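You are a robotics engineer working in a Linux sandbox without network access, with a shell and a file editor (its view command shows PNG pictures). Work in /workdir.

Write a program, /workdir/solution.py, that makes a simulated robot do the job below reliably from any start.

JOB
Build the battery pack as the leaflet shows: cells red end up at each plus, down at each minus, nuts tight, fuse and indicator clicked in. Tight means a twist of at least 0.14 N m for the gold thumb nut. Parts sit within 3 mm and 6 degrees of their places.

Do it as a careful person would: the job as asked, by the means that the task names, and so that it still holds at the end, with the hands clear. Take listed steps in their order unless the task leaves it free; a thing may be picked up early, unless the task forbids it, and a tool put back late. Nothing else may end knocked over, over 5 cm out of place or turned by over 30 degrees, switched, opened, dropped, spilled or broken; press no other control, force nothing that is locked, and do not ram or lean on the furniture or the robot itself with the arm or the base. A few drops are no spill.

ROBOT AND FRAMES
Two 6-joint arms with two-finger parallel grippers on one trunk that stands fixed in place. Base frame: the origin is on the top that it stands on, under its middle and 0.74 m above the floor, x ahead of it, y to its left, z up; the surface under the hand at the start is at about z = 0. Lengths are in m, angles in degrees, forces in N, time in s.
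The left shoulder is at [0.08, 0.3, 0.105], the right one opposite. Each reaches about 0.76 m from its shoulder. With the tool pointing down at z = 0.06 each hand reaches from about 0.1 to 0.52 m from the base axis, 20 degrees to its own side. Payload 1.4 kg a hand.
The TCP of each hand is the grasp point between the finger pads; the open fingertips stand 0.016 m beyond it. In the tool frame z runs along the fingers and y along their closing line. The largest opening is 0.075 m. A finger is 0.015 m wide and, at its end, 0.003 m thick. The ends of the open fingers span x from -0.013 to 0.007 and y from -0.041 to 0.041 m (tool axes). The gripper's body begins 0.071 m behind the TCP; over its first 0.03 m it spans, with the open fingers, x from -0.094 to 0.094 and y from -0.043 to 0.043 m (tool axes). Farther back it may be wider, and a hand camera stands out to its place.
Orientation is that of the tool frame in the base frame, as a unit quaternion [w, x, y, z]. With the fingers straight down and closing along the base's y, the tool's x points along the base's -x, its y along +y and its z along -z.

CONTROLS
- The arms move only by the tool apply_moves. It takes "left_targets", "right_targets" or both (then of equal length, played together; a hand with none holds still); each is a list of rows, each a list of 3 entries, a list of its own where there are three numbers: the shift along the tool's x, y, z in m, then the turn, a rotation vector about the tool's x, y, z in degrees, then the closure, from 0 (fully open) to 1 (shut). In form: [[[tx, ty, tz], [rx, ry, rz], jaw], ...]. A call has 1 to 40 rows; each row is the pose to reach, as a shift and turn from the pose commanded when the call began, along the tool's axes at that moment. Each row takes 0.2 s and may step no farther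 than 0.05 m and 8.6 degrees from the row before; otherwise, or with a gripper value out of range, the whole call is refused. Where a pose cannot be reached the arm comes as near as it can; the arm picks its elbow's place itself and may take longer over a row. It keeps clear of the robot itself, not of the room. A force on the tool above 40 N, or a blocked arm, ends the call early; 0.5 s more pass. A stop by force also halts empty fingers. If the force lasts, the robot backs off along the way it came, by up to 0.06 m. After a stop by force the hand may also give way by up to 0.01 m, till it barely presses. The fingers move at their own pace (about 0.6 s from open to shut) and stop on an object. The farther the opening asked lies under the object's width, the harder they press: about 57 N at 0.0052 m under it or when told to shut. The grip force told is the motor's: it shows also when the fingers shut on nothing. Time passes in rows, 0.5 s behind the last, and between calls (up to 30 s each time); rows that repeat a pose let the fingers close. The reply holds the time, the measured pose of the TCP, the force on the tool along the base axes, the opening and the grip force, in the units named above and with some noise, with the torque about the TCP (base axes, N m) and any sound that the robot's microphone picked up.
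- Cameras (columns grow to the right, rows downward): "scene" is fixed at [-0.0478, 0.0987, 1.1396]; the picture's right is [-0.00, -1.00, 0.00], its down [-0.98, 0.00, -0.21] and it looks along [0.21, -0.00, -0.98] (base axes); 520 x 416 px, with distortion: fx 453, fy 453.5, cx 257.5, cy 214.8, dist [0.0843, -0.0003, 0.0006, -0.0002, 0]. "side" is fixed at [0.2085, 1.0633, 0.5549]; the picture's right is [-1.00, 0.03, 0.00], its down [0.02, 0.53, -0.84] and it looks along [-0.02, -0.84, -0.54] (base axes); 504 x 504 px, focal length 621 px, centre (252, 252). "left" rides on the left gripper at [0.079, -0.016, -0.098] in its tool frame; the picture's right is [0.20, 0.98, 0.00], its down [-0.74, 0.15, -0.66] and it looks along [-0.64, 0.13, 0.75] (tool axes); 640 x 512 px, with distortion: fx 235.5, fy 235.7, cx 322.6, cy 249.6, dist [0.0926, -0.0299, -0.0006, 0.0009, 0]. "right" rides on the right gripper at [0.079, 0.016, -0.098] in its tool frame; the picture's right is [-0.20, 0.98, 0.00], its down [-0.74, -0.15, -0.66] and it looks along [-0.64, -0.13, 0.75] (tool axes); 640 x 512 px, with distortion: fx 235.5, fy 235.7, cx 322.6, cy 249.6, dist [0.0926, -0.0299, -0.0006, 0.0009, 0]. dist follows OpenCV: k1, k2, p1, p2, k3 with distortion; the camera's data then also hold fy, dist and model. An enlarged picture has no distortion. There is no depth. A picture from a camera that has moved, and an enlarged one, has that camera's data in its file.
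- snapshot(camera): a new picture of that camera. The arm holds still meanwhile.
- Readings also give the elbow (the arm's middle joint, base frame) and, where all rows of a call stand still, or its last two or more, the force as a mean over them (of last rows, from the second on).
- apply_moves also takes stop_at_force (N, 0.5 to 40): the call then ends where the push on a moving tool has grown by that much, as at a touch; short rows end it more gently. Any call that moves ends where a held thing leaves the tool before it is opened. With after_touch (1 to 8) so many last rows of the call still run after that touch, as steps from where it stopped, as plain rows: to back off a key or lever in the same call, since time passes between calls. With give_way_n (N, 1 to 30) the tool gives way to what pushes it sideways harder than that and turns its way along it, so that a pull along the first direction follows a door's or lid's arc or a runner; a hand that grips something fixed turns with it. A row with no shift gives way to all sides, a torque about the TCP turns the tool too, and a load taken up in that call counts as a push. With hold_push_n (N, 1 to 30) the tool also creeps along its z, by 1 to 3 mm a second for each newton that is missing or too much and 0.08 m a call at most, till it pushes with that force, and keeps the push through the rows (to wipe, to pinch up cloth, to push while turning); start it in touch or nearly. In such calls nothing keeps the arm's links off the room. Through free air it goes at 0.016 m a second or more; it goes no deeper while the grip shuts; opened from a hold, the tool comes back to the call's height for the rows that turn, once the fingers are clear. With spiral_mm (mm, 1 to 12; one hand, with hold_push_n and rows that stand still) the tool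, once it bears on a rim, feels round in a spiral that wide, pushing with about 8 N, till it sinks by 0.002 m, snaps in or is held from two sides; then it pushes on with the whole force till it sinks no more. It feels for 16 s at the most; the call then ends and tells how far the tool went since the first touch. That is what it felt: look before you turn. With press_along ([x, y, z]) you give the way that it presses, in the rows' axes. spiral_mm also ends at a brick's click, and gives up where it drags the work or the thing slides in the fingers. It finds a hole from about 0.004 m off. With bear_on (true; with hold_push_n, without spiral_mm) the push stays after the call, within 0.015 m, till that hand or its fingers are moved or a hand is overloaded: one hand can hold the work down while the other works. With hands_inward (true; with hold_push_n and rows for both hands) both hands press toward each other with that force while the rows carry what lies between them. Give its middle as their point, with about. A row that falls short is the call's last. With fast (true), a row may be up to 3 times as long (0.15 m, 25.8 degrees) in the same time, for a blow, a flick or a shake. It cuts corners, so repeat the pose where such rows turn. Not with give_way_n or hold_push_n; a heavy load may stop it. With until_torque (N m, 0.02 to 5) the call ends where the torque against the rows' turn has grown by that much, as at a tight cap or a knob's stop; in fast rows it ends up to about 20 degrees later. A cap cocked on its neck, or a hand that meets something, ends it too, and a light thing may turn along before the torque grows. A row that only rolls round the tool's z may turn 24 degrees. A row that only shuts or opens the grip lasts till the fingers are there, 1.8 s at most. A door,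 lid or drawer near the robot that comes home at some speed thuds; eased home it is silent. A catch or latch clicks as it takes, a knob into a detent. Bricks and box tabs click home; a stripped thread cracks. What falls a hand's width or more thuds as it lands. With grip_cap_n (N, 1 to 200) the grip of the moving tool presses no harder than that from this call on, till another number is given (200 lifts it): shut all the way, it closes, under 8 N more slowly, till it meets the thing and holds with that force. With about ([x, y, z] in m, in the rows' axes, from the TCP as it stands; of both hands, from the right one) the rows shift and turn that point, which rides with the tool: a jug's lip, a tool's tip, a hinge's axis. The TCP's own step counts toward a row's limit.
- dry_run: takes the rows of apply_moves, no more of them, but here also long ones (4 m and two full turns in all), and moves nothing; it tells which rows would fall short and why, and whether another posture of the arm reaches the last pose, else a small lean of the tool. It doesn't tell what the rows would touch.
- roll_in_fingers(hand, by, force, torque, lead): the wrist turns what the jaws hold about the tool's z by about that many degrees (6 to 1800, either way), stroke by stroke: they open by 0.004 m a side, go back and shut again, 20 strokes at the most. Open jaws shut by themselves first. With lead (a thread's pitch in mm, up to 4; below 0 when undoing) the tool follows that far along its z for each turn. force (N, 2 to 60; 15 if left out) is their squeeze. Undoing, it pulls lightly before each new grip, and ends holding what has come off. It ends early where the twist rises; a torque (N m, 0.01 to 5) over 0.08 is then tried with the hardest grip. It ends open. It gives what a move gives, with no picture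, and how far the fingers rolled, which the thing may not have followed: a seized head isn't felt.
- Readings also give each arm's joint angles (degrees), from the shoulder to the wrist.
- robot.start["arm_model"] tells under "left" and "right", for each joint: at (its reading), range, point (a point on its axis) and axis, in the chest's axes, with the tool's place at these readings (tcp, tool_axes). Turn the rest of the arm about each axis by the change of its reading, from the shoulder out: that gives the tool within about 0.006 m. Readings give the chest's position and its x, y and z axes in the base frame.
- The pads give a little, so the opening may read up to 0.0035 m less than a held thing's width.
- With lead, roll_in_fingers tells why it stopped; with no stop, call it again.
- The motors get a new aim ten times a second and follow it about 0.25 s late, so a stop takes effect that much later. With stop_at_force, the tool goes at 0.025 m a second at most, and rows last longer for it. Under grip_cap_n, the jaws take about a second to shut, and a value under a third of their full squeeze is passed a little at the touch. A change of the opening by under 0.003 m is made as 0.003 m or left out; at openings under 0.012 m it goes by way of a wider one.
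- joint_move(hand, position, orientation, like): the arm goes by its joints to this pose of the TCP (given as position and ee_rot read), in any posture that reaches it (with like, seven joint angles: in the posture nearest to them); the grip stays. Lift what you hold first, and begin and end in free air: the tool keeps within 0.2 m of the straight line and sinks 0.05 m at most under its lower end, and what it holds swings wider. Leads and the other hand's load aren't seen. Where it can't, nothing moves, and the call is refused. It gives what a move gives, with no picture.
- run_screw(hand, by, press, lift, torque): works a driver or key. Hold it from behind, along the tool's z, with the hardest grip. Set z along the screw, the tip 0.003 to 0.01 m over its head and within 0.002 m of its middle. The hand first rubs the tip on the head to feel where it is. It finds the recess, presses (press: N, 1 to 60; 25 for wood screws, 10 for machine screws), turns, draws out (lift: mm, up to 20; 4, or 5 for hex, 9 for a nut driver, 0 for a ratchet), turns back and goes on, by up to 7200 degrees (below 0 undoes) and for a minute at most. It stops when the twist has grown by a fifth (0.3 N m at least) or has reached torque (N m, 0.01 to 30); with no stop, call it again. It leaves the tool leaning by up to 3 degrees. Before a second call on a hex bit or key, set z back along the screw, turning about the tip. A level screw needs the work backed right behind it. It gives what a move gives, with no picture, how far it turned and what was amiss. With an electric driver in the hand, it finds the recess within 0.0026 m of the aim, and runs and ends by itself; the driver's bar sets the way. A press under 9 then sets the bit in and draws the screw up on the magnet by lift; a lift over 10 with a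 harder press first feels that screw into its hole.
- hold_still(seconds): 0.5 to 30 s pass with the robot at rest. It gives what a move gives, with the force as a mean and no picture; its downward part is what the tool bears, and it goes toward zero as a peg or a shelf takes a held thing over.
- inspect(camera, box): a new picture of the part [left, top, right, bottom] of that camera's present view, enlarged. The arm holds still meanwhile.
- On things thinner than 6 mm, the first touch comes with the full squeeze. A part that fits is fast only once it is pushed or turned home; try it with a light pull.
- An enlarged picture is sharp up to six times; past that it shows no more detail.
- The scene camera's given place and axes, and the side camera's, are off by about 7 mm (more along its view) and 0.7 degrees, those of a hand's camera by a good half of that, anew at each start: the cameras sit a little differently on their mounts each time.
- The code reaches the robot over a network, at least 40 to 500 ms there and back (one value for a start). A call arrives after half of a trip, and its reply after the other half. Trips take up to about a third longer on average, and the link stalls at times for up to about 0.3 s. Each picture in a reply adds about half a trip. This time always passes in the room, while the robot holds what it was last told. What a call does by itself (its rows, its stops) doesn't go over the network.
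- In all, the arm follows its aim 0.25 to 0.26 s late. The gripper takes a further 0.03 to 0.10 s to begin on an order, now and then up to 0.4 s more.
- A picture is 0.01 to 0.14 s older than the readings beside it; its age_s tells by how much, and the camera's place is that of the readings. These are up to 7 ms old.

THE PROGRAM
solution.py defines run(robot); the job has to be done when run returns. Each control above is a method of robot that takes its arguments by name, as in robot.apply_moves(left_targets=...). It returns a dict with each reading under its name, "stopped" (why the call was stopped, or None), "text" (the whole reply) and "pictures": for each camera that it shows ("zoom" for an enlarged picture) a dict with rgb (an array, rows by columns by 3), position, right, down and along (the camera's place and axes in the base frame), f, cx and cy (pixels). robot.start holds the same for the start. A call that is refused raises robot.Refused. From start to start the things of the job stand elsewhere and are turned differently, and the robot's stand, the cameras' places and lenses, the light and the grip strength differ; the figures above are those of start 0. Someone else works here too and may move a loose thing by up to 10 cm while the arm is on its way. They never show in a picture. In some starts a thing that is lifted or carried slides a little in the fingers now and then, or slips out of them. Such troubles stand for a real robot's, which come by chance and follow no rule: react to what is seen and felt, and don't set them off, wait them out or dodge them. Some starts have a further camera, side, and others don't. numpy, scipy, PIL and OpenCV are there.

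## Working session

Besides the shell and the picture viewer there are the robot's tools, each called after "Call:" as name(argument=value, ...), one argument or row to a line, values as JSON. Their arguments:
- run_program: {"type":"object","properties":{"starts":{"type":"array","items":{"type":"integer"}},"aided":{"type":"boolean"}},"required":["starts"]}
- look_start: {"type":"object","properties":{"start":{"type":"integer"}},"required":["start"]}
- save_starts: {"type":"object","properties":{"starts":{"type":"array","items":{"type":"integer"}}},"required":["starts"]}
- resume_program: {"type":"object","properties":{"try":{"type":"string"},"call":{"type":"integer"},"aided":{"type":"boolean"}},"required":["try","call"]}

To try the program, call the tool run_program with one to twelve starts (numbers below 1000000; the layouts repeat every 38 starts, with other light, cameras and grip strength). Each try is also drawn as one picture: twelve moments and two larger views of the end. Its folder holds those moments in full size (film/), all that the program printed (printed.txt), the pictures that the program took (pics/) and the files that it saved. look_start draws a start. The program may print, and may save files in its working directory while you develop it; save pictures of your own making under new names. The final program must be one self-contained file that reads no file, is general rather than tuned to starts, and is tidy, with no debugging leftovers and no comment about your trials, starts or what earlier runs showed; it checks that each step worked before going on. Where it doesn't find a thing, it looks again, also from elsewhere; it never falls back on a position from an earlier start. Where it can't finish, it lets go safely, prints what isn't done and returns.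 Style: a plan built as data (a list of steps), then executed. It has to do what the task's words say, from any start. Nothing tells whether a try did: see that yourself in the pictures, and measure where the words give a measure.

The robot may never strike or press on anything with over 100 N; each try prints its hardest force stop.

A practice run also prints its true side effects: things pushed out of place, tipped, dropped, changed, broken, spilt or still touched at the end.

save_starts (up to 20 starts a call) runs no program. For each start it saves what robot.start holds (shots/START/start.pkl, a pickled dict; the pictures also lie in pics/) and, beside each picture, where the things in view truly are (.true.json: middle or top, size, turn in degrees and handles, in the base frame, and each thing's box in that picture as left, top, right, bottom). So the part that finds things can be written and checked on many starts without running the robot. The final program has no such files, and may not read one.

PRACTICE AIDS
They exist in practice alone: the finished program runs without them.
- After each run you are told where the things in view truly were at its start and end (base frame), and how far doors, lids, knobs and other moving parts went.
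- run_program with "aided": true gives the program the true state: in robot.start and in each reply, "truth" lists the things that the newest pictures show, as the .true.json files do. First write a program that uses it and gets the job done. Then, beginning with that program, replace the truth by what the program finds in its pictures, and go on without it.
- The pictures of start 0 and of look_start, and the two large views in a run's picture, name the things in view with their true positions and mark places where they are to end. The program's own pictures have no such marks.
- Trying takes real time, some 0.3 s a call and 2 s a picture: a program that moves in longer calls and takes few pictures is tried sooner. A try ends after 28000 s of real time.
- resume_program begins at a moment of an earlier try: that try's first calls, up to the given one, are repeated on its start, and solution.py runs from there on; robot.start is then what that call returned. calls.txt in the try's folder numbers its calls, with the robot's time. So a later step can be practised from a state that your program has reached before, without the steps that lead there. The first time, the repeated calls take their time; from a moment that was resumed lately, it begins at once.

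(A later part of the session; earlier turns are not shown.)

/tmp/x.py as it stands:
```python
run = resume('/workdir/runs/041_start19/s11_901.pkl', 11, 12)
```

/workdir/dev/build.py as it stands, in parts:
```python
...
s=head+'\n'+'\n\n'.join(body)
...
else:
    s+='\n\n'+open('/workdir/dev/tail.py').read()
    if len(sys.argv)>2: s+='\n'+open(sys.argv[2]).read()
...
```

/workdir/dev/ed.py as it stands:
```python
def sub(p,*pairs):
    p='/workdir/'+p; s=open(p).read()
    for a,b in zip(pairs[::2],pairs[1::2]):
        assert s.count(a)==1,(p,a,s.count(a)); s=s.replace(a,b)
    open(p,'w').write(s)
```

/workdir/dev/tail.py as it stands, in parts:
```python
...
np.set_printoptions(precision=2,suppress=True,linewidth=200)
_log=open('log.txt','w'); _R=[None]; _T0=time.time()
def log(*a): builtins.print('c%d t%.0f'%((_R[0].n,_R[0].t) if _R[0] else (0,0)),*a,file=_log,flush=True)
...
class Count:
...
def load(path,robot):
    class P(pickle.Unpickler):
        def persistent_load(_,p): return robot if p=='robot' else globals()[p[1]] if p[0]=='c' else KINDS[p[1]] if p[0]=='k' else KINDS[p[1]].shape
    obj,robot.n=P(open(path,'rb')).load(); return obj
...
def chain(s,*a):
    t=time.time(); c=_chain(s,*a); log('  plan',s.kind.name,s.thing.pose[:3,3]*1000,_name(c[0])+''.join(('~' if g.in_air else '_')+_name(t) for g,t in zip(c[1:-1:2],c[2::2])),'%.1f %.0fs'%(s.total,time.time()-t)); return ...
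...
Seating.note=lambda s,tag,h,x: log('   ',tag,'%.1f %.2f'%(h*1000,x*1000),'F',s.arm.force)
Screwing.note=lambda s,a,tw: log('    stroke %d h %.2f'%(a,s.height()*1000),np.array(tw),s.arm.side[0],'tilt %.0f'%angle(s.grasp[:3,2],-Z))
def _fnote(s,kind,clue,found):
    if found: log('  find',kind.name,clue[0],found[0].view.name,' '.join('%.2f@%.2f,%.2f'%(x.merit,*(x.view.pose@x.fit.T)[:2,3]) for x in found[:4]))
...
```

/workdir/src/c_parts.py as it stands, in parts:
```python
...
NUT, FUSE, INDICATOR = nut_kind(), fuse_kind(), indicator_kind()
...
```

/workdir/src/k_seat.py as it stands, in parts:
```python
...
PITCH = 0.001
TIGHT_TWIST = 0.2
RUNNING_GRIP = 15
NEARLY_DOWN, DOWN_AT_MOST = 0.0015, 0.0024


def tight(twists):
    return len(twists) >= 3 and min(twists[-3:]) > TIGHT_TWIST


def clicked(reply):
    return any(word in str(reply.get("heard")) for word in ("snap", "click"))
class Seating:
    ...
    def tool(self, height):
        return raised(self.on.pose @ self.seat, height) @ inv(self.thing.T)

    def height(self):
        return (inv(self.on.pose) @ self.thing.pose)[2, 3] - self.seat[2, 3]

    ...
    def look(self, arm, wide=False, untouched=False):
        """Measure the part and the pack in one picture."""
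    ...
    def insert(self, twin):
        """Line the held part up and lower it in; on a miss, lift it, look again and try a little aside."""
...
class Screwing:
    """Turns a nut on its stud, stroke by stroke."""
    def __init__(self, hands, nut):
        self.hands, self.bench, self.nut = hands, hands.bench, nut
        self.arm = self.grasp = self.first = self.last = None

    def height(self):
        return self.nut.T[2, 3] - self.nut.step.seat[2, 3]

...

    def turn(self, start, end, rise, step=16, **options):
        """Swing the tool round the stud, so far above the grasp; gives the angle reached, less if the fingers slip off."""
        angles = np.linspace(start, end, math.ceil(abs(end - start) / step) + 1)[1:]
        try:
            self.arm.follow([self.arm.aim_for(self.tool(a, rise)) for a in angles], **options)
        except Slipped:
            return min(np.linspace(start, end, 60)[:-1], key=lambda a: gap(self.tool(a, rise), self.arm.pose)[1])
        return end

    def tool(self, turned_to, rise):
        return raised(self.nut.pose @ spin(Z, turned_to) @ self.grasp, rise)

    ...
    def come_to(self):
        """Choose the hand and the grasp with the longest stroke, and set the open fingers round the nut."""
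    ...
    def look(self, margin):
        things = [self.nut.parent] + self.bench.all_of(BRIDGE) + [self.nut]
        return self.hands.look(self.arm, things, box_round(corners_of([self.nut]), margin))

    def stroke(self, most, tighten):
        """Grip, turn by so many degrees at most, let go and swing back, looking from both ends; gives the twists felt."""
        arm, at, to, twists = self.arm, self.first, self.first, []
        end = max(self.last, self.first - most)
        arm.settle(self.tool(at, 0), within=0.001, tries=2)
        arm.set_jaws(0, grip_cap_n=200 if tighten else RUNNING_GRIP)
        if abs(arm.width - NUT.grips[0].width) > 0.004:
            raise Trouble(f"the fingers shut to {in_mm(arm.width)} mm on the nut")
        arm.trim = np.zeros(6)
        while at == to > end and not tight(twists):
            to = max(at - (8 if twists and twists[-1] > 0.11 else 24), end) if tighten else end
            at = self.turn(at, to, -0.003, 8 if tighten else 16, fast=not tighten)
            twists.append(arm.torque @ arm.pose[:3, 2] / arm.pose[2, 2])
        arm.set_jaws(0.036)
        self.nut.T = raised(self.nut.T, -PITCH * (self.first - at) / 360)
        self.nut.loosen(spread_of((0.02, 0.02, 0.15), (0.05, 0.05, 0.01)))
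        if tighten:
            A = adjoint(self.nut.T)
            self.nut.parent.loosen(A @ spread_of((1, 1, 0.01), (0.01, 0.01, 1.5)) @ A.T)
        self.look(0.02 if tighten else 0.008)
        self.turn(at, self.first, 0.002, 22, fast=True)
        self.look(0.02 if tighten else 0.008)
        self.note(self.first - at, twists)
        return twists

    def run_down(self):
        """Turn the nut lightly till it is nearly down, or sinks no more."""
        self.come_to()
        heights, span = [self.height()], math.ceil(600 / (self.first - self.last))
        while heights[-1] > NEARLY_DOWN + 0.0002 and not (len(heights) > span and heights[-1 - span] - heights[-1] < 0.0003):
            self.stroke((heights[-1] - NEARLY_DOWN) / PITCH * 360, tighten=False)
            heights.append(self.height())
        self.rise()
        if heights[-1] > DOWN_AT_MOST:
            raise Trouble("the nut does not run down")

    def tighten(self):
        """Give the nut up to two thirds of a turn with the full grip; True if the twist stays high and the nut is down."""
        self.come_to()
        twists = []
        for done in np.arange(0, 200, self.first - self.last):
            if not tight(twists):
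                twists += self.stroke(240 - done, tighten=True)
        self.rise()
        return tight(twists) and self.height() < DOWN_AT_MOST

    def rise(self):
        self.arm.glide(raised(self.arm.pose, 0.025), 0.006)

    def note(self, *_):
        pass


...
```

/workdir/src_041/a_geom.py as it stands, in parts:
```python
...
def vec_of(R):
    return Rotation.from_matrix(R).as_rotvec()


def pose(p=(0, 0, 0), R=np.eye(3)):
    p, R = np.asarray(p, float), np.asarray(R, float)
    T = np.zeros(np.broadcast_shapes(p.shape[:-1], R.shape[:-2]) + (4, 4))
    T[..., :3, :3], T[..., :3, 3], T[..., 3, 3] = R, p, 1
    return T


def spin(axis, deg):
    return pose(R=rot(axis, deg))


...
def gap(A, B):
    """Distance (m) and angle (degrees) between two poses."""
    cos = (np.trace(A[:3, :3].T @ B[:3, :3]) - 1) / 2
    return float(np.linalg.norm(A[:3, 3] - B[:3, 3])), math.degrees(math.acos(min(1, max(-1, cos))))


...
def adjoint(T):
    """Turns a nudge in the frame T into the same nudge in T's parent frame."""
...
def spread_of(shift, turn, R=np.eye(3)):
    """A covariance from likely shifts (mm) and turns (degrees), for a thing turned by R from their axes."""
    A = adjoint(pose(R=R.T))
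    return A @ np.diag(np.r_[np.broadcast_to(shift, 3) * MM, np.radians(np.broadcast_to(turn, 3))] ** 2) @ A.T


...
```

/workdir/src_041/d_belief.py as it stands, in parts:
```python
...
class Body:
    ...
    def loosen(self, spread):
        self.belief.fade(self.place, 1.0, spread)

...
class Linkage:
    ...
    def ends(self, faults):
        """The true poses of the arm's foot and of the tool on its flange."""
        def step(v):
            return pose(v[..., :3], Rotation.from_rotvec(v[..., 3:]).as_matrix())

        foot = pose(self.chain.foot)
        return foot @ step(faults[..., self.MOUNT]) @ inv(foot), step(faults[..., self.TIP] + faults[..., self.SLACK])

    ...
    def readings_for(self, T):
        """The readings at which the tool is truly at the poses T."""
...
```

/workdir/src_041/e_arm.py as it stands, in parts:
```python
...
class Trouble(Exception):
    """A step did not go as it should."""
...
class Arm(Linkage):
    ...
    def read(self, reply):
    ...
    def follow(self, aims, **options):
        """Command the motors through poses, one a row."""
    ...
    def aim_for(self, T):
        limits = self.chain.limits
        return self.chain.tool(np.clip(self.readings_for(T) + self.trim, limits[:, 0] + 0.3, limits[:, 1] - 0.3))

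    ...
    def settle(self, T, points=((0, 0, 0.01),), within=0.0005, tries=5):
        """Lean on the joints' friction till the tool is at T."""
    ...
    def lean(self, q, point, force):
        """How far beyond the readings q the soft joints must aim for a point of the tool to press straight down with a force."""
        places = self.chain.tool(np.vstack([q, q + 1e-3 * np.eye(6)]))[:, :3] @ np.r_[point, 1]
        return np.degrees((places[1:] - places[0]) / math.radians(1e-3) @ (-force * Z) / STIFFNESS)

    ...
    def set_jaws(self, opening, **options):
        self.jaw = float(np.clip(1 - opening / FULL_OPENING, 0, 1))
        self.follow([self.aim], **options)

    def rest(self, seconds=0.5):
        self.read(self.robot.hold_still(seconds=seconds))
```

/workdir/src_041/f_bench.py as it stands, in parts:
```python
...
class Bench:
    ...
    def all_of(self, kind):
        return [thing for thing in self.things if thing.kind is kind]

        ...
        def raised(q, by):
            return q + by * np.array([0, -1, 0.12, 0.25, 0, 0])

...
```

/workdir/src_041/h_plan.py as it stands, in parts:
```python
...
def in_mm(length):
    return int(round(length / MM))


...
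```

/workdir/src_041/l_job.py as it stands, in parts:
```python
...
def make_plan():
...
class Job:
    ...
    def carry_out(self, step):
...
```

```bash
cd /workdir; awk '/STEP 10/{f=1} /STEP 11/{f=0} f' runs/041_start19/log.txt | awk '{c=substr($1,2)+0} c>=824' | cut -c1-150 | head -40; for d in runs/041_start{24,25,3,30,31} runs/040_start10 runs/038_start6; do echo $d; awk '/STEP 10/{f=1} /STEP 11/{f=0} f&&/stroke/' $d/log.txt | tail -5 | cut -c12-150; done
```

```text
c825 t1328       pack 0.77/584 off 0.7
c825 t1328       pack 0.76/585 off 0.7
c825 t1328     look r bas 0.86/265 d0.7 a0.2; bri 0.99/123 d0.4 a0.1; nut 0.79/81 d0.3 a0.1
c827 t1331       pack 0.69/531 off 0.6
c827 t1331       pack 0.69/521 off 2.1
c827 t1331     look r bas 0.86/189 d0.5 a0.0; bri 0.97/156 d0.5 a0.1; nut 0.84/93 d0.4 a0.1
c827 t1331     stroke 144 h -1.01 [0.06 0.05 0.1  0.09 0.19 0.25 0.35 0.36] r tilt 0
c834 t1348     look l bas 0.84/162 d0.2 a0.2; bri 0.81/182 d0.1 a0.1; nut 0.95/53 d0.2 a0.1
c836 t1350     look l bas 0.93/102 d0.1 a0.0; bri 0.90/153 d0.5 a0.1; nut 0.86/95 d0.3 a0.1
c857 t1376       pack 0.26/469 off 5.8
c857 t1376       pack 0.74/491 off 23.4
c857 t1376     look l bas 0.95/188 d0.2 a0.1; bri 0.99/145 d0.4 a0.1; nut 0.77/92 d0.8 a0.4
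c860 t1382     look l bas 1.00/106 d0.6 a0.1; bri 0.87/156 d0.5 a0.2; nut 0.92/80 d0.3 a0.1
c860 t1382     stroke 240 h -1.08 [0.25 0.07 0.09 0.1  0.09 0.14 0.1  0.18 0.09 0.12 0.12 0.13 0.14 0.34 0.31 0.13] l tilt 0
c867 t1398       pack 0.76/603 off 2.1
c867 t1398       pack 0.75/605 off 2.2
c867 t1398     look r bas 0.97/209 d1.6 a0.3; bri 0.93/210 d0.5 a0.0; nut 0.84/74 d0.4 a0.1
c869 t1401       pack 0.73/439 off 0.8
c869 t1401       pack 0.74/437 off 2.0
c869 t1401     look r bas 0.79/137 d0.3 a0.1; bri 0.95/161 d0.4 a0.1; nut 0.86/94 d0.3 a0.1
c878 t1412       pack 0.73/539 off 0.5
c878 t1412       pack 0.73/539 off 0.5
c878 t1412     look r bas 0.81/235 d0.6 a0.3; bri 0.98/170 d0.3 a0.1; nut 0.84/92 d0.3 a0.2
c880 t1415       pack 0.73/478 off 1.7
c880 t1415       pack 0.73/473 off 2.4
c880 t1415     look r bas 0.96/108 d1.5 a0.2; bri 0.95/166 d0.3 a0.1; nut 0.86/92 d0.3 a0.1
c880 t1415     stroke 40 h -0.73 [0.27 0.53 0.38] r tilt 0
c887 t1432     look l bas 1.00/174 d0.3 a0.1; bri 0.94/177 d0.1 a0.0; nut 0.95/53 d0.2 a0.1
c889 t1434     look l bas 0.99/101 d0.0 a0.0; bri 0.99/147 d0.1 a0.0; nut 0.87/95 d0.2 a0.1
c898 t1445     look l bas 0.97/144 d0.5 a1.0; bri 0.96/188 d0.3 a0.1; nut 0.92/78 d0.1 a0.0
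c900 t1447     look l bas 1.00/96 d0.6 a0.1; bri 0.99/151 d0.1 a0.1; nut 0.91/84 d0.3 a0.1
c900 t1447     stroke 40 h -1.30 [0.49 0.41 0.26] l tilt 0
c901 t1450 >>> done: both nuts tight
runs/041_start24
   stroke 240 h -0.23 [ 0.06  0.01  0.02  0.05  0.03  0.01  0.03  0.03  0.04 -0.02] l tilt 0
   stroke 162 h -0.16 [0.09 0.06 0.01 0.11 0.1  0.05 0.11 0.03] l tilt 10
   stroke 78 h -0.34 [-0.02  0.03  0.04  0.06] l tilt 10
   stroke 184 h -0.62 [0.07 0.   0.04 0.07 0.07 0.3  0.22 0.18 0.4  0.32 0.24] l tilt 0
   stroke 64 h -0.39 [0.07 0.26 0.25 0.35] l tilt 10
runs/041_start25
   stroke 234 h 0.34 [ 0.04  0.03  0.03  0.02  0.03  0.05  0.06  0.04 -0.01  0.02] r tilt 0
   stroke 240 h -0.47 [0.01 0.01 0.04 0.03 0.03 0.02 0.01 0.07 0.1  0.05] l tilt 0
   stroke 234 h -0.51 [ 0.03  0.02  0.04  0.03  0.03 -0.03  0.03  0.    0.06  0.03] r tilt 0
   stroke 152 h -0.91 [0.04 0.02 0.03 0.05 0.19 0.15 0.27 0.25 0.34] l tilt 0
   stroke 232 h -1.21 [0.08 0.1  0.08 0.09 0.08 0.14 0.14 0.1  0.11 0.08 0.39 0.34 0.43] r tilt 0
runs/041_start3
    stroke 240 h -0.48 [0.04 0.02 0.05 0.05 0.06 0.03 0.03 0.04 0.04 0.01] l tilt 0
    stroke 184 h -1.01 [0.01 0.06 0.04 0.01 0.05 0.08 0.24 0.23 0.36] l tilt 0
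    stroke 240 h -0.95 [0.03 0.05 0.05 0.05 0.05 0.1  0.09 0.09 0.36 0.15 0.3  0.35] l tilt 0
    stroke 64 h -1.20 [0.37 0.26 0.18 0.31 0.35 0.25] l tilt 0
    stroke 40 h -1.09 [0.24 0.45 0.27] l tilt 0
runs/041_start30
    stroke 120 h -0.02 [ 0.01  0.05 -0.01 -0.07 -0.07] l tilt 30
    stroke 204 h -0.26 [ 0.09  0.08 -0.05  0.03  0.05  0.02  0.08  0.01  0.05] l tilt 10
    stroke 120 h -0.29 [ 0.12  0.04 -0.01  0.03  0.    0.05] l tilt 30
    stroke 120 h -0.38 [0.35 0.2  0.13 0.2  0.17 0.25 0.22 0.11 0.21 0.34 0.22] l tilt 30
    stroke 40 h -0.54 [0.26 0.37 0.31] l tilt 10
runs/041_start31
   stroke 240 h 0.20 [0.02 0.07 0.   0.03 0.06 0.06 0.03 0.07 0.04 0.01] l tilt 0
    stroke 240 h -0.36 [0.03 0.01 0.03 0.03 0.02 0.04 0.02 0.01 0.07 0.  ] r tilt 0
    stroke 240 h -0.46 [0.02 0.01 0.02 0.05 0.02 0.02 0.03 0.03 0.02 0.04] l tilt 0
    stroke 192 h -0.81 [0.04 0.01 0.04 0.05 0.04 0.07 0.2  0.31 0.36 0.45] r tilt 0
    stroke 120 h -0.85 [0.14 0.12 0.1  0.11 0.17 0.18 0.21 0.19 0.28 0.31 0.24] l tilt 0
runs/040_start10
   stroke 234 h -0.32 [ 0.03  0.03  0.04  0.06  0.05  0.04  0.05  0.07 -0.01  0.05] l tilt 0
    stroke 240 h -0.33 [0.   0.06 0.05 0.05 0.05 0.03 0.08 0.06 0.05 0.03] l tilt 0
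    stroke 234 h -1.01 [ 0.05  0.06  0.03  0.06 -0.01  0.04  0.03  0.05  0.1   0.02] l tilt 0
    stroke 216 h -0.82 [0.12 0.07 0.07 0.12 0.07 0.09 0.18 0.22 0.21 0.17 0.18 0.2  0.23 0.19 0.28 0.28 0.34] l tilt 0
    stroke 40 h -1.17 [0.32 0.25 0.44] l tilt 0
runs/038_start6
    stroke 180 h -0.41 [ 0.03  0.04  0.02 -0.    0.03  0.05  0.07  0.02] r tilt 0
    stroke 180 h -0.76 [0.04 0.01 0.07 0.05 0.02 0.08 0.18 0.19 0.27] l tilt 0
    stroke 180 h -0.39 [0.33 0.33 0.12 0.1  0.09 0.13 0.11 0.09 0.14 0.15 0.1  0.14 0.12] r tilt 0
    stroke 64 h -0.75 [0.35 0.3  0.11 0.31 0.26 0.22] l tilt 0
    stroke 96 h -0.34 [0.24 0.13 0.23 0.22 0.14 0.17 0.2  0.27 0.33 0.23] r tilt 0
```

```bash
cd /workdir; awk '/STEP 10/{f=1} /STEP 11/{f=0} f' runs/038_start6/log.txt | grep -E "stroke|look|>>>|!!" | tail -22 | cut -c1-150; sed -n '/^def nut_kind/,/^def /p' src/c_parts.py; grep -n "bear_down\|aim_for\|\.lean(" src/*.py
```

```text
c639 t991     stroke 180 h -0.42 [ 0.03  0.04  0.06  0.03 -0.    0.    0.02  0.05] l tilt 0
c644 t1004     look r bas 0.89/214 d1.1 a0.1; bri 0.96/171 d0.4 a0.1; nut 0.85/68 d0.2 a0.1
c646 t1006     look r bas 0.71/214 d0.4 a0.1; bri 0.98/151 d0.3 a0.1; nut 0.79/94 d0.2 a0.1
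c661 t1026     look r bas 0.73/245 d0.7 a0.1; bri 0.94/122 d0.1 a0.1; nut 0.79/92 d0.1 a0.0
c661 t1026     stroke 180 h -0.41 [ 0.03  0.04  0.02 -0.    0.03  0.05  0.07  0.02] r tilt 0
c666 t1040     look l bas 1.00/195 d0.9 a0.1; bri 0.92/178 d0.2 a0.1; nut 0.92/55 d0.0 a0.0
c668 t1042     look l bas 1.00/79 d0.0 a0.0; bri 0.98/147 d0.3 a0.1; nut 0.82/95 d0.0 a0.1
c684 t1062     look l bas 1.00/84 d0.8 a0.1; bri 0.87/137 d0.1 a0.3; nut 0.84/86 d0.3 a0.1
c684 t1062     stroke 180 h -0.76 [0.04 0.01 0.07 0.05 0.02 0.08 0.18 0.19 0.27] l tilt 0
c689 t1076     look r bas 0.88/210 d1.0 a0.1; bri 0.96/171 d0.3 a0.1; nut 0.88/68 d0.1 a0.0
c691 t1077     look r bas 0.70/220 d0.3 a0.0; bri 0.99/150 d0.2 a0.1; nut 0.80/94 d0.1 a0.0
c711 t1101     look r bas 0.64/258 d1.3 a0.5; bri 0.98/133 d0.3 a0.1; nut 0.80/93 d0.6 a0.1
c711 t1101     stroke 180 h -0.39 [0.33 0.33 0.12 0.1  0.09 0.13 0.11 0.09 0.14 0.15 0.1  0.14 0.12] r tilt 0
c716 t1115     look l bas 1.00/131 d0.7 a0.1; bri 0.95/175 d0.4 a0.1; nut 0.95/55 d0.2 a0.1
c718 t1117     look l bas 1.00/79 d0.2 a0.0; bri 0.89/147 d0.2 a0.0; nut 0.86/95 d0.1 a0.1
c730 t1130     look l bas 1.00/86 d1.0 a0.1; bri 0.88/139 d0.2 a0.1; nut 0.85/86 d0.3 a0.1
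c730 t1130     stroke 64 h -0.75 [0.35 0.3  0.11 0.31 0.26 0.22] l tilt 0
c735 t1143     look r bas 0.83/211 d1.0 a0.1; bri 0.97/174 d0.3 a0.1; nut 0.88/68 d0.1 a0.0
c737 t1145     look r bas 0.68/220 d0.4 a0.1; bri 0.98/154 d0.2 a0.1; nut 0.83/93 d0.1 a0.1
c754 t1163     look r bas 0.63/260 d1.0 a0.3; bri 1.00/130 d0.3 a0.1; nut 0.80/93 d0.3 a0.1
c754 t1163     stroke 96 h -0.34 [0.24 0.13 0.23 0.22 0.14 0.17 0.2  0.27 0.33 0.23] r tilt 0
c755 t1165 >>> done: both nuts tight
def nut_kind():
    shape = Shape([turned(0, 0, [(4.5, 10.26), (13, 10.26)], "gold"), turned(0, 0, [(0, 6.5), (4.5, 6.5)], "gold")],
                  [Mark(ring(0, 0, 13, 4.0), "any")] + [Mark(ring(0, 0, 0, r)[::-1], "any") for r in (6.3, 3.3)])
    grips = [pinch((0, 0, 8.5), 0, axial + tilt, 20.8, abs(tilt) / 15, 5 - abs(tilt) / 15)
             for axial in (0, 180) for tilt in (0, 10, -10, 20, -20, 30, -30, 45, -45)]
    grips += [pinch((0, 0, 8.5), 0, tilt, 20.8, 4, 2) for tilt in (65, -65, 90, -90, 115, -115)]
    return Kind("nut", shape, 15, grips, [(X, 0), (X, 180), (X, 90), (X, 50)])


def fuse_kind():
src/e_arm.py:114:    def aim_for(self, T):
src/e_arm.py:125:        self.follow(self.line(self.aim_for(T), step))
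src/e_arm.py:150:    def bear_down(self, T, point, force):
src/e_arm.py:151:        aim = self.chain.tool(self.readings_for(T) + self.lean(self.q, point, force))
src/k_seat.py:107:        self.arm.bear_down(self.tool(self.height() - 0.001), self.thing.T[:3, 3], force)
src/k_seat.py:156:                arm.bear_down(tool(sunk + 0.001), point, force + extra)
src/k_seat.py:165:        arm.bear_down(tool(start - arm.pose[2, 3]), point, 0)
src/k_seat.py:181:                pressing = q[:1] + arm.lean(q[0], tip, 24)
src/k_seat.py:252:            self.arm.follow([self.arm.aim_for(self.tool(a, rise)) for a in angles], **options)
```

```bash
cd /workdir; python3 - <<'E'
import sys; sys.path.insert(0,'dev')
from ed import sub
sub('src/e_arm.py',
'''    def aim_for(self, T):
        limits = self.chain.limits
        return self.chain.tool(np.clip(self.readings_for(T) + self.trim, limits[:, 0] + 0.3, limits[:, 1] - 0.3))
''','''    def aim_for(self, T, force=0):
        """The pose to command for the tool to come to T, and to press down there with a force."""
        q, limits = self.readings_for(T), self.chain.limits
        if force:
            q = q + self.lean(q, np.zeros(3), force)
        return self.chain.tool(np.clip(q + self.trim, limits[:, 0] + 0.3, limits[:, 1] - 0.3))
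''')
sub('src/k_seat.py',
'''RUNNING_GRIP = 15
''','''RUNNING_GRIP = 15
STEADYING_PUSH = 8
''',
'''    def turn(self, start, end, rise, step=16, **options):
''','''    def turn(self, start, end, rise, step=16, push=0, **options):
''',
'''self.arm.aim_for(self.tool(a, rise)) for a in angles''','''self.arm.aim_for(self.tool(a, rise), push) for a in angles''',
'''            to = max(at - (8 if twists and twists[-1] > 0.11 else 24), end) if tighten else end
            at = self.turn(at, to, -0.003, 8 if tighten else 16, fast=not tighten)
''','''            if tighten:
                to = max(at - (24 if twists and twists[-1] < 0.11 else 8), end)
                at = self.turn(at, to, -0.001, 8, STEADYING_PUSH)
            else:
                to = end
                at = self.turn(at, to, -0.003, fast=True)
''',
'''        """Give the nut up to two thirds of a turn with the full grip; True if the twist stays high and the nut is down."""
''','''        """Give the nut up to two thirds of a turn with the full grip, pressing so that the pack doesn't turn along.

        True if the twist stays high and the nut is down."""
''')
sub('dev/tail.py',"np.array(tw),s.arm.side[0],","np.array(tw),s.arm.side[0],'yaw %.1f'%math.degrees(math.atan2(s.nut.parent.pose[1,0],s.nut.parent.pose[0,0])),_F,",
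"_R=[None];","_R=[None]; _F=[];",
"def _fnote(","""_turn=Screwing.turn
def turn(s,a,b,rise,step=16,push=0,**k):
    r=_turn(s,a,b,rise,step,push,**k)
    if push:
        if a==s.first: _F.clear()
        _F.append('%.0f/%.1f'%(s.arm.force[2],(s.arm.pose[2,3]-s.tool(b,0)[2,3])*1000))
    return r
Screwing.turn=turn
def _fnote(""")
E
echo "run = resume('/workdir/runs/041_start19/s10_641.pkl', 10, 11)" > /tmp/x.py; python3 dev/build.py dev /tmp/x.py
```

```text
2958 lines
```

Call:
resume_program(
  try="041_start19",
  call=641,
)

```text
start 19: the program ran to its end; ended at 1508 s after 307 calls; force stops 0; side effects: none; picture: runs/043_start19/film.png
truly, at the start (base frame, m): pack base middle [0.215, -0.005, 0.046], turned -87.0 degrees; lithium cell middle [0.231, -0.208, 0.037], turned -78.0 degrees; lithium cell middle [0.242, -0.259, 0.037], turned -78.0 degrees; lithium cell middle [0.253, -0.31, 0.037], turned -78.0 degrees; lithium cell middle [0.284, -0.197, 0.037], turned -78.0 degrees; lithium cell middle [0.295, -0.248, 0.037], turned -78.0 degrees; lithium cell middle [0.306, -0.299, 0.037], turned -78.0 degrees; spacer frame middle [0.263, 0.263, 0.02], turned -92.0 degrees; contact bridge middle [0.333, 0.261, 0.021], turned -92.0 degrees; gold thumb nut middle [0.078, -0.05, 0.007], turned -93.0 degrees; gold thumb nut middle [0.064, -0.175, 0.007], turned 36.0 degrees; plug-in fuse middle [0.074, 0.142, 0.015], turned -55.0 degrees; charge indicator middle [0.145, 0.217, 0.008], turned -99.0 degrees; frame rest middle [0.298, 0.262, 0.008], turned -92.0 degrees; cell block middle [0.268, -0.253, 0.008], turned -78.0 degrees; leaflet middle [0.562, -0.047, 0.133], turned -84.0 degrees
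truly, at the end (base frame, m): pack base middle [0.19, -0.006, 0.046], turned -105.0 degrees; lithium cell middle [0.205, 0.05, 0.041], turned -167.0 degrees; lithium cell middle [0.181, -0.039, 0.041], turned -64.0 degrees; lithium cell middle [0.188, -0.017, 0.041], turned -162.0 degrees; lithium cell middle [0.193, 0.006, 0.041], turned -152.0 degrees; lithium cell middle [0.199, 0.028, 0.041], turned -162.0 degrees; lithium cell middle [0.176, -0.061, 0.04], turned 169.0 degrees; spacer frame middle [0.19, -0.006, 0.052], turned -105.0 degrees; contact bridge middle [0.191, -0.006, 0.078], turned -105.0 degrees; gold thumb nut middle [0.211, 0.073, 0.09], turned -168.0 degrees; gold thumb nut middle [0.169, -0.085, 0.089], turned 148.0 degrees; plug-in fuse middle [0.074, 0.142, 0.015], turned -55.0 degrees; charge indicator middle [0.145, 0.217, 0.008], turned -99.0 degrees; cell block middle [0.268, -0.253, 0.008], turned -78.0 degrees; keypad board middle [0.24, -0.635, 0.027], turned -90.0 degrees; blue plug middle [0.151, 0.679, 0.007], turned -90.0 degrees
both nuts tight: the right arm was stopped: row 1 (row 1: the arm can't take that pose from this posture; short by 0.0 m and 4.0 degrees)
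both nuts tight: the right arm was stopped: row 1 (row 1: the arm can't take that pose from this posture; short by 0.0 m and 4.0 degrees)
both nuts tight: the right arm was stopped: row 1 (row 1: the arm can't take that pose from this posture; short by 0.0 m and 4.0 degrees)
```

```bash
cd /workdir; grep -E "stroke|>>>|!!" runs/043_start19/log.txt | tr -d "'," | cut -c1-300
```

```text
c662 t1056    !! apply_moves {right hand out of reach approached as far as the arm can: "row 1 (row 1: the arm cant take that pose from this posture; short by 0.0 m and 4.0 degrees)"} None
c662 t1056 >>> both nuts tight: the right arm was stopped: row 1 (row 1: the arm cant take that pose from this posture; short by 0.0 m and 4.0 degrees)
c692 t1103    !! apply_moves {right hand out of reach approached as far as the arm can: "row 1 (row 1: the arm cant take that pose from this posture; short by 0.0 m and 4.0 degrees)"} None
c692 t1103 >>> both nuts tight: the right arm was stopped: row 1 (row 1: the arm cant take that pose from this posture; short by 0.0 m and 4.0 degrees)
c722 t1151    !! apply_moves {right hand out of reach approached as far as the arm can: "row 1 (row 1: the arm cant take that pose from this posture; short by 0.0 m and 4.0 degrees)"} None
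c722 t1151 >>> both nuts tight: the right arm was stopped: row 1 (row 1: the arm cant take that pose from this posture; short by 0.0 m and 4.0 degrees)
c754 t1199     stroke 176 h -0.75 [0.02 0.08 0.04 0.07 0.03 0.07 0.19 0.25 0.25 0.21] r yaw -87.8 [6/-2.4 6/-2.8 6/-2.8 6/-2.9 8/-2.9 8/-2.8 6/-3.1 7/-3.1 6/-3.3 8/-3.3] tilt 0
c784 t1247     stroke 240 h 0.76 [0.02 0.05 0.02 0.35 0.04 0.05 0.07 0.02 0.04 0.07 0.06 0.02] l yaw -88.2 [6/-3.3 7/-3.1 6/-3.0 7/-2.7 7/-3.0 6/-3.0 9/-3.1 8/-2.9 5/-3.3 9/-3.3 8/-3.5 7/-3.8] tilt 0
c816 t1295     stroke 192 h -1.44 [0.34 0.27 0.07 0.04 0.05 0.08 0.1  0.15 0.2  0.15 0.19 0.2  0.57 0.58] r yaw -88.5 [6/-2.9 7/-3.0 4/-3.0 6/-3.1 6/-3.0 6/-3.0 8/-2.9 6/-2.8 8/-2.7 7/-2.9 8/-2.9 6/-3.0 8/-3.3 7/-3.3] tilt 0
c848 t1345     stroke 240 h 0.03 [0.17 0.18 0.17 0.2  0.3  0.07 0.06 0.05 0.09 0.08 0.05 0.07 0.11 0.08 0.08] l yaw -88.1 [7/-2.0 8/-2.1 9/-2.1 7/-2.0 8/-2.0 8/-2.0 9/-2.0 8/-2.2 7/-2.1 9/-1.8 7/-2.0 7/-2.2 8/-2.4 8/-2.4 8/-2.5] tilt 0
c867 t1376     stroke 24 h -1.64 [0.45 0.26 0.24] r yaw -89.5 [9/-1.9 3/-2.2 6/-2.8] tilt 0
c898 t1424     stroke 240 h -0.52 [0.07 0.05 0.12 0.15 0.13 0.11 0.11 0.09 0.1  0.11 0.04 0.13 0.08 0.11] l yaw -89.3 [7/-2.5 8/-2.4 7/-2.4 8/-2.5 6/-2.4 7/-2.3 6/-2.4 6/-2.3 9/-1.8 8/-2.1 8/-2.2 8/-2.3 8/-2.6 8/-2.7] tilt 0
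c918 t1457     stroke 24 h -1.66 [0.51 0.38 0.3 ] r yaw -89.7 [6/-3.1 6/-2.9 6/-2.9] tilt 0
c941 t1495     stroke 88 h -0.66 [0.05 0.09 0.13 0.15 0.35 0.21 0.47] l yaw -105.2 [6/-2.6 7/-2.3 11/-2.3 7/-2.2 6/-2.2 6/-2.2 6/-2.3] tilt 0
c942 t1498 >>> done both nuts tight
```

```bash
cd /workdir; sed -n 1,14p runs/043_start19/log.txt | cut -c1-170; head -3 runs/043_start19/calls.txt | cut -c1-200; grep -nE "^ *(65[0-9]|66[0-4])\b" runs/043_start19/calls.txt | cut -c1-220; sed -n '/^class Chain/,/^class /p' src/a_geom.py
```

```text
c641 t0 STEP 10 both nuts tight real 729
c644 t1029       pack 0.76/619 off 0.9
c644 t1029       pack 0.77/619 off 1.7
c644 t1029     look r bas 0.96/229 d0.5 a0.1; bri 0.98/208 d0.2 a0.0; nut 0.81/72 d0.1 a0.0
c646 t1032       pack 0.75/500 off 0.6
c646 t1032       pack 0.79/494 off 2.0
c646 t1032     look r bas 0.87/182 d0.3 a0.0; bri 0.97/154 d0.1 a0.0; nut 0.83/93 d0.1 a0.1
c662 t1056    !! apply_moves {'right hand out of reach, approached as far as the arm can': "row 1 (row 1: the arm can't take that pose from this posture; short by 0.0 m a
c662 t1056 >>> both nuts tight: the right arm was stopped: row 1 (row 1: the arm can't take that pose from this posture; short by 0.0 m and 4.0 degrees)
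c674 t1077     look r bas 0.98/207 d1.2 a0.2; bri 0.98/212 d0.4 a0.1; nut 0.90/73 d0.2 a0.1
c676 t1079     look r bas 0.96/190 d0.4 a0.1; bri 0.96/158 d0.3 a0.1; nut 0.90/94 d0.2 a0.1
c692 t1103    !! apply_moves {'right hand out of reach, approached as far as the arm can': "row 1 (row 1: the arm can't take that pose from this posture; short by 0.0 m a
c692 t1103 >>> both nuts tight: the right arm was stopped: row 1 (row 1: the arm can't take that pose from this posture; short by 0.0 m and 4.0 degrees)
c704 t1124       pack 0.80/625 off 0.9
1 1.0 s joint_move
2 1.5 s dry_run
3 4.7 s apply_moves
650:650 1038.0 s apply_moves
651:651 1039.2 s apply_moves
652:652 1040.8 s apply_moves
653:653 1042.2 s apply_moves
654:654 1043.7 s apply_moves
655:655 1045.2 s apply_moves
656:656 1046.7 s apply_moves
657:657 1048.1 s apply_moves
658:658 1049.6 s apply_moves
659:659 1051.1 s apply_moves
660:660 1052.6 s apply_moves
661:661 1053.8 s apply_moves
662:662 1055.5 s apply_moves
663:663 1056.9 s hold_still
664:664 1058.2 s apply_moves
class Chain:
    """One arm's six joints (degrees), measured out from the robot's arm model."""

    def __init__(self, model, chest):
        keep = [0, 1, 3, 4, 5, 6]
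        points = np.array(model["point"], float)[keep]
        axes = np.array([unit(model["axis"][j]) for j in keep])
        tcp = np.array(model["tcp"], float)
        self.limits = np.array(model["range"], float)[keep]
        square = [0, 0, 90, 90, 90, 0]
        for j, k in enumerate(keep):
            R = rot(axes[j], square[j] - model["at"][k])
            points[j + 1:] = points[j] + (points[j + 1:] - points[j]) @ R.T
            axes[j + 1:] = axes[j + 1:] @ R.T
            tcp = points[j] + R @ (tcp - points[j])
        points, tcp = points + chest, tcp + chest
        self.foot = np.r_[points[0, :2], 0]
        self.sense = np.sign([axes[0, 2], axes[4, 0], axes[5, 2]])
        self.shoulder = np.array([points[1, 0] - points[0, 0], points[1, 2]])
        fore = points[3] - points[2]
        self.lengths = np.array([points[2, 2] - points[1, 2], math.hypot(fore[0], fore[2]),
                                 points[3, 2] - points[4, 2]])
        self.crook = math.degrees(math.atan2(fore[0], fore[2])) - 90
        self.limits[2, 0] = max(self.limits[2, 0], 13 - self.crook)
        self.wrist = np.array([tcp[0] - points[5, 0], 0, tcp[2] - points[4, 2]])

    def links(self, q):
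        """The shoulder, elbow, wrist and wrist centre, and the tool's pose."""
        q = np.asarray(q, float)
        swing = rot(Z, self.sense[0] * q[..., 0])
        pitch = np.cumsum(q[..., 1:4], -1)
        a = np.radians(pitch + [0, self.crook, 0])
        steps = self.lengths[:, None] * np.stack([np.sin(a), np.cos(a)], -1)
        plane = self.shoulder + np.cumsum(np.concatenate([0 * steps[..., :1, :], steps], -2), -2)
        joints = plane[..., :1] * swing[..., None, :, 0] + plane[..., 1:] * Z + self.foot
        R = (swing @ rot(Y, pitch[..., 2] - 180) @ rot(X, self.sense[1] * (q[..., 4] - 90))
             @ rot(Z, self.sense[2] * q[..., 5]))
        return joints, pose(joints[..., 3, :] + R @ self.wrist, R @ DOWN)

    def tool(self, q):
        return self.links(q)[1]

    def solve(self, T):
        """The elbow-up joint angles for tool poses, whatever the limits (too far gives a straight elbow)."""
        R = T[..., :3, :3] @ DOWN
        centre = T[..., :3, 3] - R @ self.wrist - self.foot
        swing = np.degrees(np.arctan2(centre[..., 1], centre[..., 0]))
        M = rot(Z, -swing) @ R
        pitch = (np.degrees(np.arctan2(M[..., 0, 2], M[..., 2, 2])) + 250) % 360 - 70
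        side = -np.degrees(np.arcsin(np.clip(M[..., 1, 2], -1, 1)))
        roll = np.degrees(np.arctan2(M[..., 1, 0], M[..., 1, 1]))
        upper, fore, neck = self.lengths
        r = np.hypot(centre[..., 0], centre[..., 1]) - neck * np.sin(np.radians(pitch)) - self.shoulder[0]
        h = centre[..., 2] - neck * np.cos(np.radians(pitch)) - self.shoulder[1]
        cos = (r * r + h * h - upper ** 2 - fore ** 2) / (2 * upper * fore)
        bend = np.arccos(np.clip(cos, -1, 1))
        lift = np.degrees(np.arctan2(r, h) - np.arctan2(fore * np.sin(bend), upper + fore * np.cos(bend)))
        elbow = np.degrees(bend) - self.crook
        return np.stack([self.sense[0] * swing, lift, elbow, pitch - lift - elbow,
                         90 + self.sense[1] * side, self.sense[2] * roll], -1)

    def room(self, q):
        """Degrees to the nearest joint limit (below zero: beyond it); a straight wrist counts as one."""
        room = np.minimum(q - self.limits[:, 0], self.limits[:, 1] - q)
        return (room - [0, 0, 0, 0, 12, 0]).min(-1)

    def loads(self, q):
        """Roughly the torques (N m) that the arm's weight puts on its joints."""
        joints, T = self.links(q)
        swing = rot(Z, self.sense[0] * q[..., 0])
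        hand = T[..., :3, 3] + T[..., :3, :3] @ [-0.02, 0, -0.09]
        out = lambda p: ((p - self.foot) * swing[..., 0]).sum(-1)
        r = [out(joints[..., k, :]) for k in range(4)] + [out(hand)]
        moment = np.cross(hand - joints[..., 3, :], -9.0 * Z)
        side_axis = (swing @ rot(Y, q[..., 1:4].sum(-1) - 180))[..., 0] * self.sense[1]
        wrist = 4.0 * (r[3] - r[2]) + 9.0 * (r[4] - r[2])
        elbow = wrist + 22.0 * (r[2] - r[1])
        return np.stack([0 * wrist, elbow + 34.0 * (r[1] - r[0]), elbow, wrist, (moment * side_axis).sum(-1),
                         -(moment * T[..., :3, 2]).sum(-1) * self.sense[2]], -1)
```

```bash
cd /workdir; cp src_041/e_arm.py src/e_arm.py; python3 - <<'E'
import sys,re; sys.path.insert(0,'dev')
from ed import sub
s=open('src/k_seat.py').read()
a=s.index('    def stroke(self, most, tighten):'); b=s.index('    def run_down(self):')
s=s[:a]+'''    def look_at_pack(self):
        """Look while allowing that the pack has turned along."""
        A = adjoint(self.nut.T)
        self.nut.parent.loosen(A @ spread_of((1, 1, 0.01), (0.01, 0.01, 1.5)) @ A.T)
        self.look(0.02)

    def wrench(self, end):
        """Turn on by steps, shorter as the twist rises, till it stays high or drags the pack round; gives the angle reached."""
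        arm, twists, start = self.arm, self.twists, self.nut.parent.pose
        at = to = self.first
        while at == to > end and not self.tight:
            to = max(at - (4 if max(twists[-3:], default=RISING_TWIST) >= RISING_TWIST else 12), end)
            at = self.turn(at, to, -0.003, 8)
            twists.append(arm.torque @ arm.pose[:3, 2] / arm.pose[2, 2])
            self.tight = len(twists) >= 9 and min(twists[-5::2]) > TIGHT_TWIST
            if max(twists[-2:]) > TIGHT_TWIST and not self.tight:
                self.look_at_pack()
                self.tight = gap(start, self.nut.parent.pose)[1] > TURNED_ALONG
        return at

    def stroke(self, most, tighten):
        """Grip, turn by so many degrees at most, let go and swing back, looking from both ends."""
        arm, end = self.arm, max(self.last, self.first - most)
        arm.settle(self.tool(self.first, 0), within=0.001, tries=2)
        arm.set_jaws(0, grip_cap_n=200 if tighten else RUNNING_GRIP)
        if abs(arm.width - NUT.grips[0].width) > 0.004:
            raise Trouble(f"the fingers shut to {in_mm(arm.width)} mm on the nut")
        arm.trim = np.zeros(6)
        at = self.wrench(end) if tighten else self.turn(self.first, end, -0.003, fast=True)
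        arm.set_jaws(0.036)
        self.nut.T = raised(self.nut.T, -PITCH * (self.first - at) / 360)
        self.nut.loosen(spread_of((0.02, 0.02, 0.15), (0.05, 0.05, 0.01)))
        if tighten:
            self.look_at_pack()
        else:
            self.look(0.008)
        self.turn(at, self.first, 0.002, 22, fast=True)
        self.look(0.02 if tighten else 0.008)
        self.note(self.first - at, self.twists)

'''+s[b:]
a=s.index('    def tighten(self):'); b=s.index('    def rise(self):')
s=s[:a]+'''    def tighten(self):
        """Give the nut up to two thirds of a turn with the full grip; True if it has come tight and is down."""
        self.come_to()
        for done in np.arange(0, 200, self.first - self.last):
            if not self.tight:
                self.stroke(240 - done, tighten=True)
        self.rise()
        return self.tight and self.height() < DOWN_AT_MOST

'''+s[b:]
open('src/k_seat.py','w').write(s)
sub('src/k_seat.py',
'''TIGHT_TWIST = 0.2
RUNNING_GRIP = 15
STEADYING_PUSH = 8
''','''RISING_TWIST, TIGHT_TWIST = 0.11, 0.2
TURNED_ALONG = 2
RUNNING_GRIP = 15
''',
'''def tight(twists):
    return len(twists) >= 3 and min(twists[-3:]) > TIGHT_TWIST


''','',
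'step=16, push=0, **options','step=16, **options',
'self.tool(a, rise), push)','self.tool(a, rise))',
'''        self.arm = self.grasp = self.first = self.last = None
''','''        self.arm = self.grasp = self.first = self.last = None
        self.twists, self.tight = [], False
''')
s=open('dev/tail.py').read()
a=s.index('_turn=Screwing.turn'); b=s.index('def _fnote(')
s=s[:a]+s[b:]
s=s.replace(",_F,",",s.tight,").replace(" _F=[];","")
open('dev/tail.py','w').write(s)
E
python3 dev/build.py dev /tmp/x.py
```

```text
2952 lines
```

Call:
resume_program(
  try="041_start19",
  call=641,
)

```text
start 19: the program ran to its end; ended at 1490 s after 314 calls; force stops 0; side effects: none; picture: runs/044_start19/film.png
truly, at the start (base frame, m): pack base middle [0.215, -0.005, 0.046], turned -87.0 degrees; lithium cell middle [0.231, -0.208, 0.037], turned -78.0 degrees; lithium cell middle [0.242, -0.259, 0.037], turned -78.0 degrees; lithium cell middle [0.253, -0.31, 0.037], turned -78.0 degrees; lithium cell middle [0.284, -0.197, 0.037], turned -78.0 degrees; lithium cell middle [0.295, -0.248, 0.037], turned -78.0 degrees; lithium cell middle [0.306, -0.299, 0.037], turned -78.0 degrees; spacer frame middle [0.263, 0.263, 0.02], turned -92.0 degrees; contact bridge middle [0.333, 0.261, 0.021], turned -92.0 degrees; gold thumb nut middle [0.078, -0.05, 0.007], turned -93.0 degrees; gold thumb nut middle [0.064, -0.175, 0.007], turned 36.0 degrees; plug-in fuse middle [0.074, 0.142, 0.015], turned -55.0 degrees; charge indicator middle [0.145, 0.217, 0.008], turned -99.0 degrees; frame rest middle [0.298, 0.262, 0.008], turned -92.0 degrees; cell block middle [0.268, -0.253, 0.008], turned -78.0 degrees; leaflet middle [0.562, -0.047, 0.133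], turned -84.0 degrees
truly, at the end (base frame, m): pack base middle [0.215, -0.005, 0.046], turned -89.0 degrees; lithium cell middle [0.214, 0.053, 0.04], turned -151.0 degrees; lithium cell middle [0.216, -0.017, 0.04], turned -146.0 degrees; lithium cell middle [0.215, 0.007, 0.04], turned -136.0 degrees; lithium cell middle [0.215, 0.029, 0.04], turned -147.0 degrees; spacer frame middle [0.216, -0.005, 0.052], turned -89.0 degrees; contact bridge middle [0.216, -0.004, 0.078], turned -89.0 degrees; gold thumb nut middle [0.213, 0.077, 0.089], turned 96.0 degrees; gold thumb nut middle [0.217, -0.087, 0.089], turned -15.0 degrees; plug-in fuse middle [0.074, 0.142, 0.015], turned -55.0 degrees; charge indicator middle [0.145, 0.217, 0.008], turned -99.0 degrees; cell block middle [0.268, -0.253, 0.008], turned -78.0 degrees; keypad board middle [0.24, -0.635, 0.027], turned -90.0 degrees; blue plug middle [0.151, 0.679, 0.007], turned -90.0 degrees; frame rest middle [0.298, 0.262, 0.008], turned -92.0 degrees; plate rest middle [0.28, -0.635, 0.009], turned -90.0 degrees
```

```bash
cd /workdir; grep -E "stroke|>>>|!!" runs/044_start19/log.txt | tr -d "'," | cut -c1-300
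```

```text
c676 t1072     stroke 240 h 0.79 [0.07 0.01 0.02 0.02 0.01 0.   0.06 0.03 0.03 0.04 0.02 0.03 0.02 0.04 0.   0.07 0.05 0.04 0.08 0.04 0.01] r yaw -87.4 False tilt 0
c715 t1131     stroke 240 h 0.92 [ 0.05  0.02  0.06  0.03  0.1   0.08  0.06 -0.01  0.03  0.04  0.02 -0.01  0.02  0.02  0.03  0.05  0.05  0.04  0.09  0.08  0.04] l yaw -87.2 False tilt 0
c753 t1189     stroke 240 h 0.11 [ 0.08  0.04  0.07  0.05  0.06  0.02  0.03  0.03  0.    0.04  0.03  0.05  0.05  0.01  0.05  0.02  0.08  0.05  0.05 -0.02  0.03] r yaw -87.2 False tilt 0
c793 t1249     stroke 240 h 0.15 [ 0.02  0.05  0.03  0.05  0.11  0.05  0.07  0.05  0.05  0.03  0.03  0.04 -0.02 -0.01  0.01  0.05  0.02  0.05  0.09  0.05  0.04  0.07  0.03] l yaw -86.7 False tilt 0
c832 t1308     stroke 240 h -0.55 [ 0.04  0.02 -0.    0.03  0.06  0.    0.02  0.02  0.02  0.03  0.04 -0.01  0.04 -0.01  0.02  0.03  0.05  0.06  0.04  0.02  0.01] r yaw -87.0 False tilt 0
c870 t1366     stroke 240 h -0.58 [ 0.04  0.06  0.05  0.03  0.09  0.07  0.05  0.08  0.03 -0.02  0.03  0.08  0.05  0.02  0.    0.07  0.05  0.04 -0.    0.04  0.07] l yaw -86.8 False tilt 0
c910 t1423     stroke 144 h -1.22 [0.05 0.02 0.03 0.05 0.07 0.03 0.06 0.07 0.06 0.11 0.2  0.19 0.2  0.27 0.3  0.42 0.41 0.25] r yaw -87.5 True tilt 0
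c948 t1478     stroke 164 h -0.96 [0.08 0.05 0.06 0.05 0.1  0.14 0.12 0.07 0.12 0.1  0.1  0.1  0.09 0.08 0.09 0.08 0.09 0.24 0.12] l yaw -89.3 True tilt 0
c949 t1481 >>> done both nuts tight
```

```bash
cd /workdir; cat > /tmp/x2.py <<'E'
def run(robot):
    robot=_R[0]=Count(robot); job=load('/workdir/runs/041_start19/s10_641.pkl',robot)
    try:
        job.carry_out(make_plan()[10])
        for nut in sorted(job.bench.all_of(NUT),key=lambda n:-n.pose[1,3]):
            s=Screwing(job.hands,nut); s.come_to(); arm=s.arm
            yaw=lambda: math.degrees(math.atan2(nut.parent.pose[1,0],nut.parent.pose[0,0]))
            tw=lambda: arm.torque @ arm.pose[:3, 2] / arm.pose[2, 2]
            base0=nut.pose.copy()
            tool=lambda a,r: raised(base0 @ spin(Z,a) @ s.grasp, r)
            a=s.first-30
            arm.follow([arm.aim_for(tool(x,0.002)) for x in np.linspace(s.first,a+20,4)])
            free=[]
            for x in np.arange(a+18,a-1,-2.0):
                arm.follow([arm.aim_for(tool(x,0.0))]); free.append(tw())
            log('FREE',arm.side,np.array(free))
            arm.settle(tool(a,0),within=0.001,tries=2); arm.set_jaws(0,grip_cap_n=200); arm.trim=np.zeros(6)
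            for x in list(np.arange(a-2,a-19,-2.0))+list(np.arange(a-16,a+13,2.0)):
                arm.follow([arm.aim_for(tool(x,-0.003))]); t1=tw(); arm.rest(); t2=tw(); s.look_at_pack()
                log('EXP %s cmd %.0f tool %.1f twist %.2f %.2f Fz %.1f yaw %.1f'%(arm.side,x-a,math.degrees(vec_of(arm.pose[:3,:3]@tool(a,0)[:3,:3].T)[2]),t1,t2,arm.force[2],yaw()))
            arm.set_jaws(0.036); s.rise()
    except Exception: log(traceback.format_exc()); raise
E
python3 dev/build.py dev /tmp/x2.py
```

```text
2973 lines
```

Call:
resume_program(
  try="041_start19",
  call=641,
)

```text
start 19: the program ran to its end; ended at 1713 s after 505 calls; force stops 0; side effects: none; picture: runs/045_start19/film.png
truly, at the start (base frame, m): pack base middle [0.215, -0.005, 0.046], turned -87.0 degrees; lithium cell middle [0.231, -0.208, 0.037], turned -78.0 degrees; lithium cell middle [0.242, -0.259, 0.037], turned -78.0 degrees; lithium cell middle [0.253, -0.31, 0.037], turned -78.0 degrees; lithium cell middle [0.284, -0.197, 0.037], turned -78.0 degrees; lithium cell middle [0.295, -0.248, 0.037], turned -78.0 degrees; lithium cell middle [0.306, -0.299, 0.037], turned -78.0 degrees; spacer frame middle [0.263, 0.263, 0.02], turned -92.0 degrees; contact bridge middle [0.333, 0.261, 0.021], turned -92.0 degrees; gold thumb nut middle [0.078, -0.05, 0.007], turned -93.0 degrees; gold thumb nut middle [0.064, -0.175, 0.007], turned 36.0 degrees; plug-in fuse middle [0.074, 0.142, 0.015], turned -55.0 degrees; charge indicator middle [0.145, 0.217, 0.008], turned -99.0 degrees; frame rest middle [0.298, 0.262, 0.008], turned -92.0 degrees; cell block middle [0.268, -0.253, 0.008], turned -78.0 degrees; leaflet middle [0.562, -0.047, 0.133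], turned -84.0 degrees
truly, at the end (base frame, m): pack base middle [0.231, 0.006, 0.046], turned -74.0 degrees; lithium cell middle [0.215, 0.062, 0.04], turned -136.0 degrees; lithium cell middle [0.241, -0.026, 0.04], turned -32.0 degrees; lithium cell middle [0.235, -0.005, 0.04], turned -131.0 degrees; lithium cell middle [0.228, 0.017, 0.04], turned -121.0 degrees; lithium cell middle [0.222, 0.039, 0.04], turned -131.0 degrees; spacer frame middle [0.232, 0.006, 0.052], turned -74.0 degrees; contact bridge middle [0.231, 0.007, 0.078], turned -74.0 degrees; gold thumb nut middle [0.208, 0.085, 0.089], turned 114.0 degrees; gold thumb nut middle [0.254, -0.072, 0.089], turned 10.0 degrees; plug-in fuse middle [0.074, 0.142, 0.015], turned -55.0 degrees; charge indicator middle [0.145, 0.217, 0.008], turned -99.0 degrees; cell block middle [0.268, -0.253, 0.008], turned -78.0 degrees; fuse holder middle [0.088, 0.12, 0.005], turned -55.0 degrees; leaflet middle [0.562, -0.047, 0.133], turned -84.0 degrees; frame rest middle [0.298, 0.262, 0.008], turned -92.0 degrees
```

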